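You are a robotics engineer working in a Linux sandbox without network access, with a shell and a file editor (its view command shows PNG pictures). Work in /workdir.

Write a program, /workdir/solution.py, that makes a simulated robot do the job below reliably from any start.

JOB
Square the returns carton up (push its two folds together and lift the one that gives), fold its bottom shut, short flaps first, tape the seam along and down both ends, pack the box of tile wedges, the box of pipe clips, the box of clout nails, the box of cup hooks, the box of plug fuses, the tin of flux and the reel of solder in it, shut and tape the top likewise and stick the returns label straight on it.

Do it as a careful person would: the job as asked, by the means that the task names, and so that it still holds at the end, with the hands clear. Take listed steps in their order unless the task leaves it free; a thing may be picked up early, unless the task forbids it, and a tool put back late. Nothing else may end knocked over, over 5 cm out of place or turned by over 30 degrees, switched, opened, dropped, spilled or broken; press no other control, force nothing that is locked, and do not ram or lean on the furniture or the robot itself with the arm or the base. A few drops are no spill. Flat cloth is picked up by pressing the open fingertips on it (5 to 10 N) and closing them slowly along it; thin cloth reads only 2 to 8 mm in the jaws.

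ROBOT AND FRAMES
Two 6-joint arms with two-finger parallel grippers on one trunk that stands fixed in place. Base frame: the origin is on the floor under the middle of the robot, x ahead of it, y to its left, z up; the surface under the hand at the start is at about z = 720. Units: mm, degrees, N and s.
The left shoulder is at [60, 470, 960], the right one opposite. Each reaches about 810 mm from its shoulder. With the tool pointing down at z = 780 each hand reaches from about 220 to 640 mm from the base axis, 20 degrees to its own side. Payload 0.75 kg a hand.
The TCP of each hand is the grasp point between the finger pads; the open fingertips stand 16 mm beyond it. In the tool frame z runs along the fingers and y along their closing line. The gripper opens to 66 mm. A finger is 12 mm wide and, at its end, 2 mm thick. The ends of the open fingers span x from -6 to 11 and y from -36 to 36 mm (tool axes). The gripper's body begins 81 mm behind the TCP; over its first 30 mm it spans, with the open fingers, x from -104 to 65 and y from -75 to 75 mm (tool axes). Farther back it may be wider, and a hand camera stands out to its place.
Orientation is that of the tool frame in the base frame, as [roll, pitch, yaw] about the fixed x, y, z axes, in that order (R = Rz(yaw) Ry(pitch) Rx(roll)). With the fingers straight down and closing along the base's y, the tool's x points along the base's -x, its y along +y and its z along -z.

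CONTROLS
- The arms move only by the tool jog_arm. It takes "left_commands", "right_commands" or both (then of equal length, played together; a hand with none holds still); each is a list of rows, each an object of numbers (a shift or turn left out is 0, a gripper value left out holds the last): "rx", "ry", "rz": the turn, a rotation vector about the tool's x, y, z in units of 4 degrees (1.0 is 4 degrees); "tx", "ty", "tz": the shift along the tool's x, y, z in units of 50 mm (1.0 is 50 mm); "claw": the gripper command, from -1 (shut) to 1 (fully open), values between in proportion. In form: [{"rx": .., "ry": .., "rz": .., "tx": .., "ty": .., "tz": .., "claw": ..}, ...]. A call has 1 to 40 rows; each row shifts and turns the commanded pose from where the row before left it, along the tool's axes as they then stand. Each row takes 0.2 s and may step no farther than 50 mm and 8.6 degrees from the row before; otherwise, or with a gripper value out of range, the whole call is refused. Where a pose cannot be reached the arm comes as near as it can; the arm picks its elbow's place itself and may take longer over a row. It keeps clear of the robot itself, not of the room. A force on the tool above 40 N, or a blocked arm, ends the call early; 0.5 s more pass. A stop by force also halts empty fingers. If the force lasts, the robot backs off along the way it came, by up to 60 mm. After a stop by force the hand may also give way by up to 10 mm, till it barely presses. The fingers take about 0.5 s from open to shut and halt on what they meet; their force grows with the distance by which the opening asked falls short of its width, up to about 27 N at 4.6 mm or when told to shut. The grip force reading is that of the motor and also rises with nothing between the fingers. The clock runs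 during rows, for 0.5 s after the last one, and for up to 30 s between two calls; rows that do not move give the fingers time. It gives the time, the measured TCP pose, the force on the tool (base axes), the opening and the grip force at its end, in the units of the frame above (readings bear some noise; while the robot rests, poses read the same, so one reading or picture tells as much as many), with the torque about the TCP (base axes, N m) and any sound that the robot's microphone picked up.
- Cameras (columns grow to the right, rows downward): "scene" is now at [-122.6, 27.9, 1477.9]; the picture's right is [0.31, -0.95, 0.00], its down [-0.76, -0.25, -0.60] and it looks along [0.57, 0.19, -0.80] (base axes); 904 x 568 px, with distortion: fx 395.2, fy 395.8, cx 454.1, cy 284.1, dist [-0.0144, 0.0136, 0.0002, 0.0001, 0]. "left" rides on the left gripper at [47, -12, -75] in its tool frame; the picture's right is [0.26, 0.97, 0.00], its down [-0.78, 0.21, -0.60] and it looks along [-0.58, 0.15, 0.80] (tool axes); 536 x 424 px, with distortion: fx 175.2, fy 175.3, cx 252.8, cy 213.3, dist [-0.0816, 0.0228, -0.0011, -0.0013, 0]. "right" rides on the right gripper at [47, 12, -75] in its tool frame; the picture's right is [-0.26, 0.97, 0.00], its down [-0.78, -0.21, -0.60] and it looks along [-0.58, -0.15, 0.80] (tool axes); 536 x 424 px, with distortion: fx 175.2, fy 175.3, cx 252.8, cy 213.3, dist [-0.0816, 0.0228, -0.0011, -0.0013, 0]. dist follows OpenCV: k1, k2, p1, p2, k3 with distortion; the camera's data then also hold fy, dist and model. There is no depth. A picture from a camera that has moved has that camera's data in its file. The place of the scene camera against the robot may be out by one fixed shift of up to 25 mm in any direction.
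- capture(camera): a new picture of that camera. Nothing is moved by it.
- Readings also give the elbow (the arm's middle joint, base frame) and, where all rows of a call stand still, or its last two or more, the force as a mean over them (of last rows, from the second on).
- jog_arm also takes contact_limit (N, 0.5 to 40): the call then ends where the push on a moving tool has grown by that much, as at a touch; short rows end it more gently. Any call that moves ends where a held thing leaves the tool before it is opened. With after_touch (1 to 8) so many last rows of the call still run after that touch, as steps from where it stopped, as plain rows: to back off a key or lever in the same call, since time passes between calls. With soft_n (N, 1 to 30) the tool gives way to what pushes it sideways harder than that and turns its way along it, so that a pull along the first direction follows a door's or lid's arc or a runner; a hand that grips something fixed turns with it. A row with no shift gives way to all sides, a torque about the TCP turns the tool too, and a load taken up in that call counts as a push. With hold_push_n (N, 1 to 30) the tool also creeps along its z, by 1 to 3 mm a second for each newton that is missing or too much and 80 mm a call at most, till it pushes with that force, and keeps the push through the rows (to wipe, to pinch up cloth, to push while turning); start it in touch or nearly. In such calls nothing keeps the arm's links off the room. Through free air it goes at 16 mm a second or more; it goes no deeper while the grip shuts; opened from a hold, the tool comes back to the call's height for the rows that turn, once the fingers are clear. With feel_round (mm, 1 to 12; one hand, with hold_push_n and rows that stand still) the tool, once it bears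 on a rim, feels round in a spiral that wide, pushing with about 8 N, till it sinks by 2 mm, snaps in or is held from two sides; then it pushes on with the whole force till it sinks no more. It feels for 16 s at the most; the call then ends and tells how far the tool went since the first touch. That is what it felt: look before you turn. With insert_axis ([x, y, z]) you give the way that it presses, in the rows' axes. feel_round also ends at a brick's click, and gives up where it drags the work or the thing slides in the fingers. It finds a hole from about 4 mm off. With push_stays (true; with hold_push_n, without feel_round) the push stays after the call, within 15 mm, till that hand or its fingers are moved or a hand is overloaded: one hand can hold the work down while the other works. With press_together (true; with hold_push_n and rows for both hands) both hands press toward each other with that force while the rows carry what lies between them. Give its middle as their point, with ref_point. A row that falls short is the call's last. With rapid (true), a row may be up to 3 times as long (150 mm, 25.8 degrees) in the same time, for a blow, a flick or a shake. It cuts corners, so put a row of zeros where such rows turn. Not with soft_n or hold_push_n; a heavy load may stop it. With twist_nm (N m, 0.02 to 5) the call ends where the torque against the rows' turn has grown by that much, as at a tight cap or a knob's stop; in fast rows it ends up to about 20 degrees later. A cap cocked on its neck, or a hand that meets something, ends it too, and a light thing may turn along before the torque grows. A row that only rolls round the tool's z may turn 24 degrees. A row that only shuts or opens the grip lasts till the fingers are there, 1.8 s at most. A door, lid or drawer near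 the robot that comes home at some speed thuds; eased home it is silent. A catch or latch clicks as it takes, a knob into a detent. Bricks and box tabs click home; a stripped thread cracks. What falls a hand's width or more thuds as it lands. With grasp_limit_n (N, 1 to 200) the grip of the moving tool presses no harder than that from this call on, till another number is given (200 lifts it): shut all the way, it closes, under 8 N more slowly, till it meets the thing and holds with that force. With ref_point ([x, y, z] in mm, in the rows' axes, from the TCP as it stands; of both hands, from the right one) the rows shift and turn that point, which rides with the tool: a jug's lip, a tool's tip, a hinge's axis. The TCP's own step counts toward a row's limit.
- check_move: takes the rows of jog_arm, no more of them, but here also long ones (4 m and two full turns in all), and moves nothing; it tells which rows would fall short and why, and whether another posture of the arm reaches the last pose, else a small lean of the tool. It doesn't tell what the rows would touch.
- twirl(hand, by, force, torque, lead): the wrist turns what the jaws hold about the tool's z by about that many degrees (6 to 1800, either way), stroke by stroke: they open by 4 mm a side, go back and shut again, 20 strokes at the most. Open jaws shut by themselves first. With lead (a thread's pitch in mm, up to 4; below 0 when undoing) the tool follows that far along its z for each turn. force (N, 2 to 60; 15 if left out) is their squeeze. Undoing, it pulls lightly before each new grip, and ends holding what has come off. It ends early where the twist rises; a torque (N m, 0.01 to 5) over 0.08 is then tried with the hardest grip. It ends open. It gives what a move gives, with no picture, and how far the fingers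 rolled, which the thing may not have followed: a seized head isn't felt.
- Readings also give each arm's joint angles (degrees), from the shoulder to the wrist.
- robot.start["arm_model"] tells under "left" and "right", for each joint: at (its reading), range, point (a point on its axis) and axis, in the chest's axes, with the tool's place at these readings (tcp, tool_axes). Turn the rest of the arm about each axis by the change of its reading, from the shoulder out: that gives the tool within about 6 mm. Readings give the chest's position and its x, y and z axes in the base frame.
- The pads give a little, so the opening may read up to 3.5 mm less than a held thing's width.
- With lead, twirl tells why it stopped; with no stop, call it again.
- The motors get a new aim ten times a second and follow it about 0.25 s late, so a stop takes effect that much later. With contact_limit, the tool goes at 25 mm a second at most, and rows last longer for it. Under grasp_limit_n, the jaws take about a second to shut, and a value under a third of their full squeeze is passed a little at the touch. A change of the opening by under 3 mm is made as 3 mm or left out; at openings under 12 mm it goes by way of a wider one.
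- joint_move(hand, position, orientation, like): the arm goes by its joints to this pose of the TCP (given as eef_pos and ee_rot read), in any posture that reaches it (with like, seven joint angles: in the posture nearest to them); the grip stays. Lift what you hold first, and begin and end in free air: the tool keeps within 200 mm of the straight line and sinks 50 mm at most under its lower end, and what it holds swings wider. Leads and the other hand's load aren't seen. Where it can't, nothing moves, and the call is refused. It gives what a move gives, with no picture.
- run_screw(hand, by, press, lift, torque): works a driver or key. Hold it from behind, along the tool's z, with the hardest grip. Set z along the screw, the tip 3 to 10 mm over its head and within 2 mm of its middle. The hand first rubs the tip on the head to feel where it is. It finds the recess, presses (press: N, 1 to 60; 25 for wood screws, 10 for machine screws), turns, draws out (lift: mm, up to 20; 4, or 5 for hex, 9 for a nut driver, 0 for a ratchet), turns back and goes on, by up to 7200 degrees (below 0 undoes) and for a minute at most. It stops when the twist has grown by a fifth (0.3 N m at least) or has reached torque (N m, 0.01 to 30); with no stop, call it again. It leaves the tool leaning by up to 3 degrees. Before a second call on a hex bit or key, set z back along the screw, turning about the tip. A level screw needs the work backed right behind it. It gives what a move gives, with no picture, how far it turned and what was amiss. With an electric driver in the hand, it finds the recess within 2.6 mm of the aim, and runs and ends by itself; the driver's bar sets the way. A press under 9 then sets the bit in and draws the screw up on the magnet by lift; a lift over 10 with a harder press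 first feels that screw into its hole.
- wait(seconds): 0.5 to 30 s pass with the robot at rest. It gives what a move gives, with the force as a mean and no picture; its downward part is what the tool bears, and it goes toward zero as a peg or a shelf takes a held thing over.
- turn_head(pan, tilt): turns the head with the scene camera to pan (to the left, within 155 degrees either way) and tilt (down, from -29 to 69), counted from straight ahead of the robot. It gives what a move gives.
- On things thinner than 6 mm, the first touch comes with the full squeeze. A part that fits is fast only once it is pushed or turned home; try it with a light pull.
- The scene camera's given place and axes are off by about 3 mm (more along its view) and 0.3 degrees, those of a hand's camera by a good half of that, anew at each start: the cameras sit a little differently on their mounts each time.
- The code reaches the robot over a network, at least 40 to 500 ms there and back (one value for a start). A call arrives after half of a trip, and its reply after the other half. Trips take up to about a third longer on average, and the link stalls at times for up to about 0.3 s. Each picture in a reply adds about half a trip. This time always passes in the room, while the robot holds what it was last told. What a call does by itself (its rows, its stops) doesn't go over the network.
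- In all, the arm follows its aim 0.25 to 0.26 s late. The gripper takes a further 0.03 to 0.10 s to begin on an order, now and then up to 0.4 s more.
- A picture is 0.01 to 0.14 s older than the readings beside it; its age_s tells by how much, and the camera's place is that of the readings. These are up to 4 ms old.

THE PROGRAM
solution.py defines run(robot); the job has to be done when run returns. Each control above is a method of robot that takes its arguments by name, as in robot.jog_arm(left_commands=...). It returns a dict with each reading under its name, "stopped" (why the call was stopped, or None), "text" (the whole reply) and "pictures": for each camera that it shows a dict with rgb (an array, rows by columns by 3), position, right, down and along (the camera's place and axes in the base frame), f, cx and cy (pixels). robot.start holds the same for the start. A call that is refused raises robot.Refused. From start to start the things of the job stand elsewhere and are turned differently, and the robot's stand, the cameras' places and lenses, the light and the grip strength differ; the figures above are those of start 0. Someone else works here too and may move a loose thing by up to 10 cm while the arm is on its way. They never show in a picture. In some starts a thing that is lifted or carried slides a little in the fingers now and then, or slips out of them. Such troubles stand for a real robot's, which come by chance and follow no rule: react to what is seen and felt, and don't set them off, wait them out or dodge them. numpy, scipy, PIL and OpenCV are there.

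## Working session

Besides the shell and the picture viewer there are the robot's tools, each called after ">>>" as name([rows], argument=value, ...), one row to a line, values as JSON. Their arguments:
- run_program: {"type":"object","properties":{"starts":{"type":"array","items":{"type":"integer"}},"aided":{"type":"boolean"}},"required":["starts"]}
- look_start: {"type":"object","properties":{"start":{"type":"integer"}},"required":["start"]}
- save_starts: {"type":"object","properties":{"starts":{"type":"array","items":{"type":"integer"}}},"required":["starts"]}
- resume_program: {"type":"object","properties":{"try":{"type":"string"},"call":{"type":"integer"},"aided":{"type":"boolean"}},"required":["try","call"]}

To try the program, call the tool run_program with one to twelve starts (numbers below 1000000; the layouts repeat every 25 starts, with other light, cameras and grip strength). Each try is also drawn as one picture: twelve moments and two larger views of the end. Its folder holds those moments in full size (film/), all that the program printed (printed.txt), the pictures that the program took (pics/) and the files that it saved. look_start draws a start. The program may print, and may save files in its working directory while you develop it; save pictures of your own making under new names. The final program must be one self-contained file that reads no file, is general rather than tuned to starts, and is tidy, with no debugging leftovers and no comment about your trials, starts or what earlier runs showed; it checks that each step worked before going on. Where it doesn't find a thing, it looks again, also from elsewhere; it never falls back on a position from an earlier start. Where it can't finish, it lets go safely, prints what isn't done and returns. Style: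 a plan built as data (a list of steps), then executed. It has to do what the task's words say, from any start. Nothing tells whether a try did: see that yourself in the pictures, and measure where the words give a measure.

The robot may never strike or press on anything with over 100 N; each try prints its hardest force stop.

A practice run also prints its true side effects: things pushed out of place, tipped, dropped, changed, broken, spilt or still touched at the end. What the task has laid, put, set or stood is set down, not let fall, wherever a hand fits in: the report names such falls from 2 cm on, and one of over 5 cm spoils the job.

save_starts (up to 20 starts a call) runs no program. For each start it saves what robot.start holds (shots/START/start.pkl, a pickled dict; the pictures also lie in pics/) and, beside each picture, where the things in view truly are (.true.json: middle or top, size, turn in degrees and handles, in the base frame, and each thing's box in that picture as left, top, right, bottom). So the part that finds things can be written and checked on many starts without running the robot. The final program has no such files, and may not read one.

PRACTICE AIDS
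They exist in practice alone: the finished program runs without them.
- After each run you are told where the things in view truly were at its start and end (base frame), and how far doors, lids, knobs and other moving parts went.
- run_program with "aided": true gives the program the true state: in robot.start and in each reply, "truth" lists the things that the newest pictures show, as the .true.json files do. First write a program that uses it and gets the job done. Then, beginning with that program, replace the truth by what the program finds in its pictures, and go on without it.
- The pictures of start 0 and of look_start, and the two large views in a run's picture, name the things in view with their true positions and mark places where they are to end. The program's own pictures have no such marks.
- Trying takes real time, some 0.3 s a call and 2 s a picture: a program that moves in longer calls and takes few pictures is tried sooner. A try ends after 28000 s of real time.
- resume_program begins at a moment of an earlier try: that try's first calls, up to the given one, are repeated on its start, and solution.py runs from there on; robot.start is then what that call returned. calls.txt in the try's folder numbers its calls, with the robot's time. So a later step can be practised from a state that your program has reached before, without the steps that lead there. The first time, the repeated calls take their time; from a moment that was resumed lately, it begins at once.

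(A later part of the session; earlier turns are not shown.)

```bash
cd /workdir; ls; wc -l src/*.py
```

```text
pics
runs
shots
solution.py
src
start0
w
   188 src/a_geom.py
   218 src/b_motion.py
   175 src/c_sight.py
   244 src/d_space.py
    54 src/dev.py
    24 src/e1.py
    10 src/e10.py
    24 src/e11.py
    28 src/e12.py
    26 src/e13.py
    44 src/e14.py
    39 src/e15.py
    39 src/e16.py
    52 src/e17.py
    48 src/e18.py
    54 src/e19.py
    24 src/e2.py
    84 src/e20.py
    61 src/e21.py
    61 src/e22.py
    82 src/e23.py
    78 src/e24.py
    85 src/e25.py
   130 src/e26.py
   140 src/e27.py
   175 src/e28.py
   143 src/e29.py
    22 src/e3.py
   150 src/e30.py
   150 src/e31.py
   150 src/e32.py
   145 src/e33.py
   156 src/e34.py
    21 src/e35.py
    27 src/e4.py
    49 src/e5.py
    24 src/e6.py
    21 src/e7.py
    36 src/e8.py
    26 src/e9.py
    40 src/e_carton.py
    71 src/f_looks.py
   174 src/g_eyes.py
    42 src/kin.py
   102 src/mot0.py
   128 src/x1.py
    17 src/x2.py
  3881 total
```

```bash
cd /workdir; cat src/a_geom.py src/b_motion.py
```

```text
import itertools
import math
import re
from collections import namedtuple

import cv2
import numpy as np
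from scipy import ndimage, optimize, sparse
from scipy.spatial import distance

# ---------------------------------------------------------------- geometry

X, Y, Z = np.eye(3)
TABLE = 720.0


class Trouble(Exception):
    """A step did not work out."""


class OutOfReach(Trouble):
    """An arm cannot follow a path."""


def vec(*a):
    return np.array(a, float)


def norm(v):
    return float(np.linalg.norm(v))


def unit(v):
    return np.asarray(v, float) / np.linalg.norm(v)


def cos_sin(deg):
    return math.cos(math.radians(deg)), math.sin(math.radians(deg))


def wrap(deg, period=360):
    return (deg + period / 2) % period - period / 2


def rot_x(deg):
    c, s = cos_sin(deg)
    return np.array([[1, 0, 0], [0, c, -s], [0, s, c]])


def rot_y(deg):
    c, s = cos_sin(deg)
    return np.array([[c, 0, s], [0, 1, 0], [-s, 0, c]])


def rot_z(deg):
    c, s = cos_sin(deg)
    return np.array([[c, -s, 0], [s, c, 0], [0, 0, 1]])


def from_rotvec(deg):
    return cv2.Rodrigues(np.radians(np.asarray(deg, float)))[0]


def to_rotvec(R):
    v = vec(R[2, 1] - R[1, 2], R[0, 2] - R[2, 0], R[1, 0] - R[0, 1]) / 2
    s, c = norm(v), (np.trace(R) - 1) / 2
    if s < 1e-4:
        return np.degrees(v if c > 0 else cv2.Rodrigues(R)[0].ravel())
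    return v * math.degrees(math.atan2(s, c)) / s


def from_euler(e):
    return rot_z(e[2]) @ rot_y(e[1]) @ rot_x(e[0])


def to_euler(R):
    yaw = math.degrees(math.atan2(R[1, 0], R[0, 0]))
    B = rot_z(-yaw) @ R
    return [math.degrees(math.atan2(-B[1, 2], B[1, 1])), math.degrees(math.atan2(-B[2, 0], B[0, 0])), yaw]


def heading(v):
    return math.degrees(math.atan2(v[1], v[0]))


def frame(z, x=None, y=None):
    """Axes with the given z, and x or y as near to the given direction as can be."""
    z = unit(z)
    if y is None:
        y = np.cross(z, x)
    x = unit(np.cross(y, z))
    return np.column_stack([x, np.cross(z, x), z])


class Pose(namedtuple('Pose', 'p R')):
    """A place and its axes, or a stack of them. pose @ pose chains them, pose @ points maps points."""

    def __matmul__(self, other):
        if isinstance(other, Pose):
            return Pose(self.p + (self.R @ other.p[..., None])[..., 0], self.R @ other.R)
        return self.p + (self.R @ np.asarray(other, float)[..., None])[..., 0]

    def inverse(self):
        return Pose(-self.R.T @ self.p, self.R.T)

    def local(self, points):
        return (np.asarray(points, float) - self.p) @ self.R

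    def shifted(self, d):
        return Pose(self.p + d, self.R)

    def ahead(self, mm):
        return Pose(self.p + mm * self.R[..., 2], self.R)

    def toward(self, other, f):
        return Pose(self.p + f * (other.p - self.p), self.R @ from_rotvec(f * to_rotvec(self.R.T @ other.R)))

    def angle_to(self, other):
        return norm(to_rotvec(self.R.T @ other.R))


def stack(poses):
    return Pose(np.array([pose.p for pose in poses]), np.array([pose.R for pose in poses]))


def turned(R):
    return Pose(np.zeros(R.shape[:-1]), R)


WORLD = turned(np.eye(3))
DOWN = frame(-Z, y=Y)
TIP = 16.0


def tips_at(point, R):
    """The tool pose that puts the middle of the fingertips at a point."""
    return Pose(np.asarray(point, float) - TIP * R[..., 2], R)


# ---------------------------------------------------------------- kinematics

SIDES = ('left', 'right')
SIGN = {'left': 1, 'right': -1}
SHOULDER = {side: vec(60, 470 * SIGN[side], 960) for side in SIDES}
UPPER, UPPER_BEND, FORE, HAND = math.hypot(300, 60), math.degrees(math.atan2(60, 300)), 300.0, 199.7
LIMITS = np.array([[-175, 175], [-104, 70], [2, 178], [-175, 175], [-105, 126], [-175, 175]], float)
Links = namedtuple('Links', 'tool elbow wrist axes')


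def links(side, q):
    s = -SIGN[side]
    waist = rot_z(s * q[0])
    elbow = SHOULDER[side] + waist @ rot_y(q[1] + UPPER_BEND)[:, 2] * UPPER
    fore = waist @ rot_y(q[1] + q[2])
    wrist = elbow + fore[:, 2] * FORE
    rolled = fore @ rot_z(s * q[3])
    R = rolled @ rot_y(q[4]) @ rot_z(s * q[5])
    axes = np.array([s * Z, waist[:, 1], waist[:, 1], s * fore[:, 2], rolled[:, 1], s * R[:, 2]])
    return Links(Pose(wrist + R[:, 2] * HAND, R), elbow, wrist, axes)


def jacobian(side, q):
    """Shift (mm) and turn (rad) of the tool per radian of each joint."""
    k = links(side, q)
    origins = np.array([SHOULDER[side], SHOULDER[side], k.elbow, k.wrist, k.wrist, k.wrist])
    return np.vstack([np.cross(k.axes, k.tool.p - origins).T, k.axes.T])


def postures(side, pose):
    """Joint angles for a pose, or a stack, with the elbow up: one set for each way of bending the wrist; NaN if none."""
    s = -SIGN[side]
    x, y, z = (pose.p - pose.R[..., 2] * HAND - SHOULDER[side]).T
    d = np.sqrt(x * x + y * y + z * z)
    d = np.where((d > 60) & (d < UPPER + FORE - 0.5), d, np.nan)
    yaw, lean = np.arctan2(y, x), np.arctan2(np.hypot(x, y), z)
    shoulder = lean - np.arccos((UPPER ** 2 + d * d - FORE ** 2) / (2 * UPPER * d)) - math.radians(UPPER_BEND)
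    pitch = lean + np.arccos((FORE ** 2 + d * d - UPPER ** 2) / (2 * FORE * d))
    cy, sy, cp, sp = np.cos(yaw), np.sin(yaw), np.cos(pitch), np.sin(pitch)
    fore = np.array([[cy * cp, -sy, cy * sp], [sy * cp, cy, sy * sp], [-sp, 0 * sp, cp]]).T
    W = fore @ pose.R
    bend = np.arccos(np.clip(W[..., 2, 2], -1, 1))
    return np.degrees([np.array([s * yaw, shoulder, pitch - shoulder, s * np.arctan2(f * W[..., 1, 2], f * W[..., 0, 2]),
                                 f * bend, s * np.arctan2(f * W[..., 2, 1], -f * W[..., 2, 0])]).T for f in (1, -1)])


def margin(q):
    """Degrees to the nearest joint limit."""
    return np.nan_to_num(np.minimum(q - LIMITS[:, 0], LIMITS[:, 1] - q).min(-1), nan=-1)

# ---------------------------------------------------------------- moving the arms

STIFFNESS = vec(75, 265, 227, 80, 150, 12)
# How far each joint rests from its aim: by its load, by friction and by friction under load; and the doubt in that.
LAG = np.array([[0, 0.08, 0.04, 0.3, 0.15, 0], [0.12, 0.2, 0.1, 0.25, 0.2, 0.2], [0, 0.07, 0.09, 0, 0, 0]]).T
LAG_DOUBT = np.array([[0.01, 0.08, 0.06, 0.6, 0.5, 0.01], [0.08] * 6, [0.01, 0.03, 0.03, 0.01, 0.01, 0.01]]).T
OPEN, SHUT = 66.0, 0.0
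NO_PUSH = np.zeros(3)
Way = namedtuple('Way', 'pose opening push', defaults=(None, NO_PUSH))
Knot = namedtuple('Knot', 'q opening push', defaults=(None, NO_PUSH))
Load = namedtuple('Load', 'balls weight centre point up')
NO_LOAD = Load(np.zeros((0, 4)), 0.0, np.zeros(3), TIP * Z, None)


def gravity_torques(side, q):
    k = links(side, q)
    fore = unit(k.wrist - k.elbow)
    masses = [(0.8, (SHOULDER[side] + k.elbow) / 2, 2), (0.45, k.elbow + 120 * fore, 3),
              (0.35, k.wrist - 40 * fore, 4), (0.8, k.wrist + 85 * k.tool.R[:, 2], 6)]
    origins = [SHOULDER[side], SHOULDER[side], k.elbow, k.wrist, k.wrist, k.wrist]
    out = np.zeros(6)
    for mass, at, joints in masses:
        for i in range(joints):
            arm, axis = at - origins[i], k.axes[i]
            out[i] += 9.81e-3 * mass * (arm[0] * axis[1] - arm[1] * axis[0])
    return out


def lag_terms(side, q, drag):
    weight = gravity_torques(side, q)
    return np.column_stack([weight, -drag, -drag * np.abs(weight)])


def across(orders):
    """Joint aims of the arms (row, arm, joint), changed so that a wrist passes its straight posture in one pure step.

    Returns them without the first, and the row that each stems from."""
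    orders[..., 4] = np.copysign(np.maximum(np.abs(orders[..., 4]), 2), orders[..., 4])
    out, stems = [], []
    for i, (a, b) in enumerate(zip(orders, orders[1:])):
        passing = a[:, 4] * b[:, 4] < 0
        for end in (a, b) if passing.any() else ():
            out.append((a + b) / 2)
            out[-1][passing, 4] = np.copysign(2, end[passing, 4])
        out.append(b)
        stems += [i] * (len(out) - len(stems))
    return np.array(out), stems


class Arm:
    """One arm: turns true tool poses into commands and readings into true poses."""

    def __init__(self, side):
        self.side = side
        self.zero, self.base, self.mount = np.zeros(6), np.zeros(3), np.zeros(6)
        self.sent = self.order = self.aim = self.q = None
        self.lag, self.rests, self.exact = LAG.copy(), [], False
        self.load, self.borne = NO_LOAD, 0.0
        self.drag, self.push, self.opening = np.zeros(6), np.zeros(3), OPEN

    def read(self, reply):
        side = self.side
        self.q = np.delete(reply[side + '_joint angles'], 2)
        self.raw = Pose(vec(*reply[side + '_eef_pos']), from_euler(reply[side + '_ee_rot']))
        self.force = vec(*reply[side + '_contact_force'])
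        self.width = reply[side + '_gripper_width']

    def restart(self):
        """Takes the measured pose for the commanded one, as the robot does after a stop."""
        self.sent, self.order, self.aim, self.exact = self.raw, self.q, self.q, False
        self.drag, self.push = np.zeros(6), np.zeros(3)

    def true_pose(self, q):
        return links(self.side, q + self.zero).tool.shifted(self.base)

    @property
    def pose(self):
        return self.true_pose(self.q)

    @property
    def goal(self):
        return self.true_pose(self.aim)

    def options(self, pose):
        return postures(self.side, pose.shifted(-self.base)) - self.zero

    def solve(self, pose, near):
        q = min(self.options(pose), key=lambda a: np.abs(a - near).sum())
        if margin(q) < 1:
            raise OutOfReach(f'the {self.side} hand cannot reach {pose.p.round()}')
        return q

    def learn(self):
        """Refits the joints' lag to where the arm has come to rest in free air."""
        if self.borne or abs(self.q[4]) < 12 or self.q[2] < 35 or np.abs(self.q - self.order).max() > 4:
            return
        self.rests.append((lag_terms(self.side, self.q, self.drag), self.q - self.order))
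        terms, errors = map(np.array, zip(*self.rests))
        for i in range(6):
            prior = (0.3 / LAG_DOUBT[i]) ** 2
            self.lag[i] = np.linalg.solve(terms[:, i].T @ terms[:, i] + np.diag(prior),
                                          terms[:, i].T @ errors[:, i] + prior * LAG[i])

    def head_for(self, knot):
        """The joint aims that make the soft joints stand at a knot while the tool bears its load and pushes."""
        self.drag = np.clip(self.drag + (knot.q - self.aim) / 0.4, -1, 1)
        self.aim, self.push = knot.q, knot.push
        self.borne += np.clip(self.load.weight - self.borne, -1.5, 1.5)
        R, lift = links(self.side, self.aim).tool.R, self.borne * Z
        torque = np.cross(R @ self.load.point, self.push) + np.cross(R @ self.load.centre, lift)
        give = np.degrees(jacobian(self.side, self.aim).T @ np.append(self.push + lift, torque) / 1000 / STIFFNESS)
        order = self.aim + give - (self.lag * lag_terms(self.side, self.aim, self.drag)).sum(1)
        order[2] = max(order[2], UPPER_BEND + 6)
        return np.clip(order, LIMITS[:, 0] + 0.5, LIMITS[:, 1] - 0.5)

    def row(self, order, opening):
        """The row for jog_arm that leads on to the given joint aims."""
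        delta = self.sent.inverse() @ links(self.side, order).tool
        turn = to_rotvec(delta.R)
        part = min(1, 49.5 / (norm(delta.p) + 1e-9), 8.55 / (norm(turn) + 1e-9))
        shift, turn = part * delta.p, part * turn
        self.sent, self.order = self.sent @ Pose(shift, from_rotvec(turn)), order
        row = dict(zip(('tx', 'ty', 'tz', 'rx', 'ry', 'rz'), [*(shift / 50).tolist(), *(turn / 4).tolist()]))
        if opening is not None:
            row['claw'], self.opening = claw(opening), opening
        return row


def claw(opening):
    return float(2 * opening / OPEN - 1)


class Rig:
    """The robot with both arms."""

    def __init__(self, robot):
        self.robot = robot
        self.arms = {side: Arm(side) for side in SIDES}
        self.left, self.right = self.arms['left'], self.arms['right']
        self.head_shift, self.head_mount, self.whites = np.zeros(3), np.zeros(6), {}
        for arm in self.arms.values():
            arm.read(robot.start)
            arm.restart()

    def call(self, control, **arguments):
        reply = getattr(self.robot, control)(**arguments)
        if 'left_eef_pos' in reply:
            for arm in self.arms.values():
                arm.read(reply)
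        return reply

    def move(self, step=30, turn=6, **ways):
        """Takes one or both hands straight to a pose or Way each."""
        ways = {side: way if isinstance(way, Way) else Way(way) for side, way in ways.items()}
        count = max(max(norm(way.pose.p - self.arms[side].goal.p) / 25, way.pose.angle_to(self.arms[side].goal) / 8, 1)
                    for side, way in ways.items())
        knots = {}
        for side, way in ways.items():
            arm = self.arms[side]
            knots[side] = [Knot(arm.aim)]
            for f in np.linspace(0, 1, math.ceil(count) + 1)[1:]:
                q = arm.solve(arm.goal.toward(way.pose, f), knots[side][-1].q)
                knots[side].append(Knot(q, way.opening, arm.push + f * (way.push - arm.push)))
        self.follow(step, turn, **{side: run[1:] for side, run in knots.items()})

    def follow(self, step=30, turn=6, **knots):
        """Takes one or both arms through Knots, side by side, at most step mm and turn degrees in a row."""
        rows = {side: [] for side in knots}
        last = {side: Knot(self.arms[side].aim, None, self.arms[side].push) for side in knots}
        for pair in zip(*knots.values()):
            target = dict(zip(knots, pair))
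            count = max(self.rows_needed(side, last[side], knot, step, turn) for side, knot in target.items())
            for side, (q, opening, push) in target.items():
                rows[side] += [Knot(last[side].q + f * (q - last[side].q), opening,
                                    last[side].push + f * (push - last[side].push)) for f in np.arange(1, count + 1) / count]
            last = target
        self.play(rows)

    @staticmethod
    def rows_needed(side, a, b, step, turn):
        poses = [links(side, q).tool for q in np.linspace(a.q, b.q, 5)]
        pace = max(max(norm(u.p - v.p) / step, u.angle_to(v) / turn) for u, v in zip(poses, poses[1:]))
        return math.ceil(max(4 * pace, np.abs(b.q - a.q).max() / 8, norm(b.push - a.push) / 5, 1) - 0.05)

    def play(self, knots, tries=3):
        """Sends one row for each knot. An arm that sticks at its straight wrist goes on from there."""
        arms = [self.arms[side] for side in knots]
        orders = [[arm.order] + [arm.head_for(knot) for knot in knots[arm.side]] for arm in arms]
        orders, stems = across(np.array(orders).swapaxes(0, 1))
        for start in range(0, len(orders), 40):
            rows = list(zip(orders, stems))[start:start + 40]
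            reply = self.call('jog_arm', **{arm.side + '_commands': [arm.row(order[i], knots[arm.side][stem].opening)
                                                                    for order, stem in rows] for i, arm in enumerate(arms)})
            short = [text for key, text in reply.items() if 'out of reach' in key]
            if not reply['stopped'] and not short:
                continue
            for arm in arms:
                arm.restart()
            if reply['stopped'] or tries == 1 or all(abs(arm.q[4]) > 5 for arm in arms):
                raise Trouble(reply['stopped'] or 'an arm fell short at ' + short[0])
            stem = rows[int(re.search(r'\d+', short[0]).group()) - 1][1]
            return self.play({side: run[stem:] for side, run in knots.items()}, tries - 1)

    def pin(self, side):
        """Tells the robot an arm's present aim outright, so that it is known exactly again."""
        arm = self.arms[side]
        pose = links(side, arm.order).tool
        self.call('joint_move', hand=side, position=pose.p.tolist(), orientation=to_euler(pose.R),
                  like=np.insert(arm.order, 2, 0).tolist())
        arm.sent, arm.exact = pose, True

    def grip(self, **openings):
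        """Sets the jaws' openings while the hands stay as they are."""
        self.call('jog_arm', **{side + '_commands': [{'claw': claw(opening)}] for side, opening in openings.items()})
        for side, opening in openings.items():
            self.arms[side].opening = opening
```

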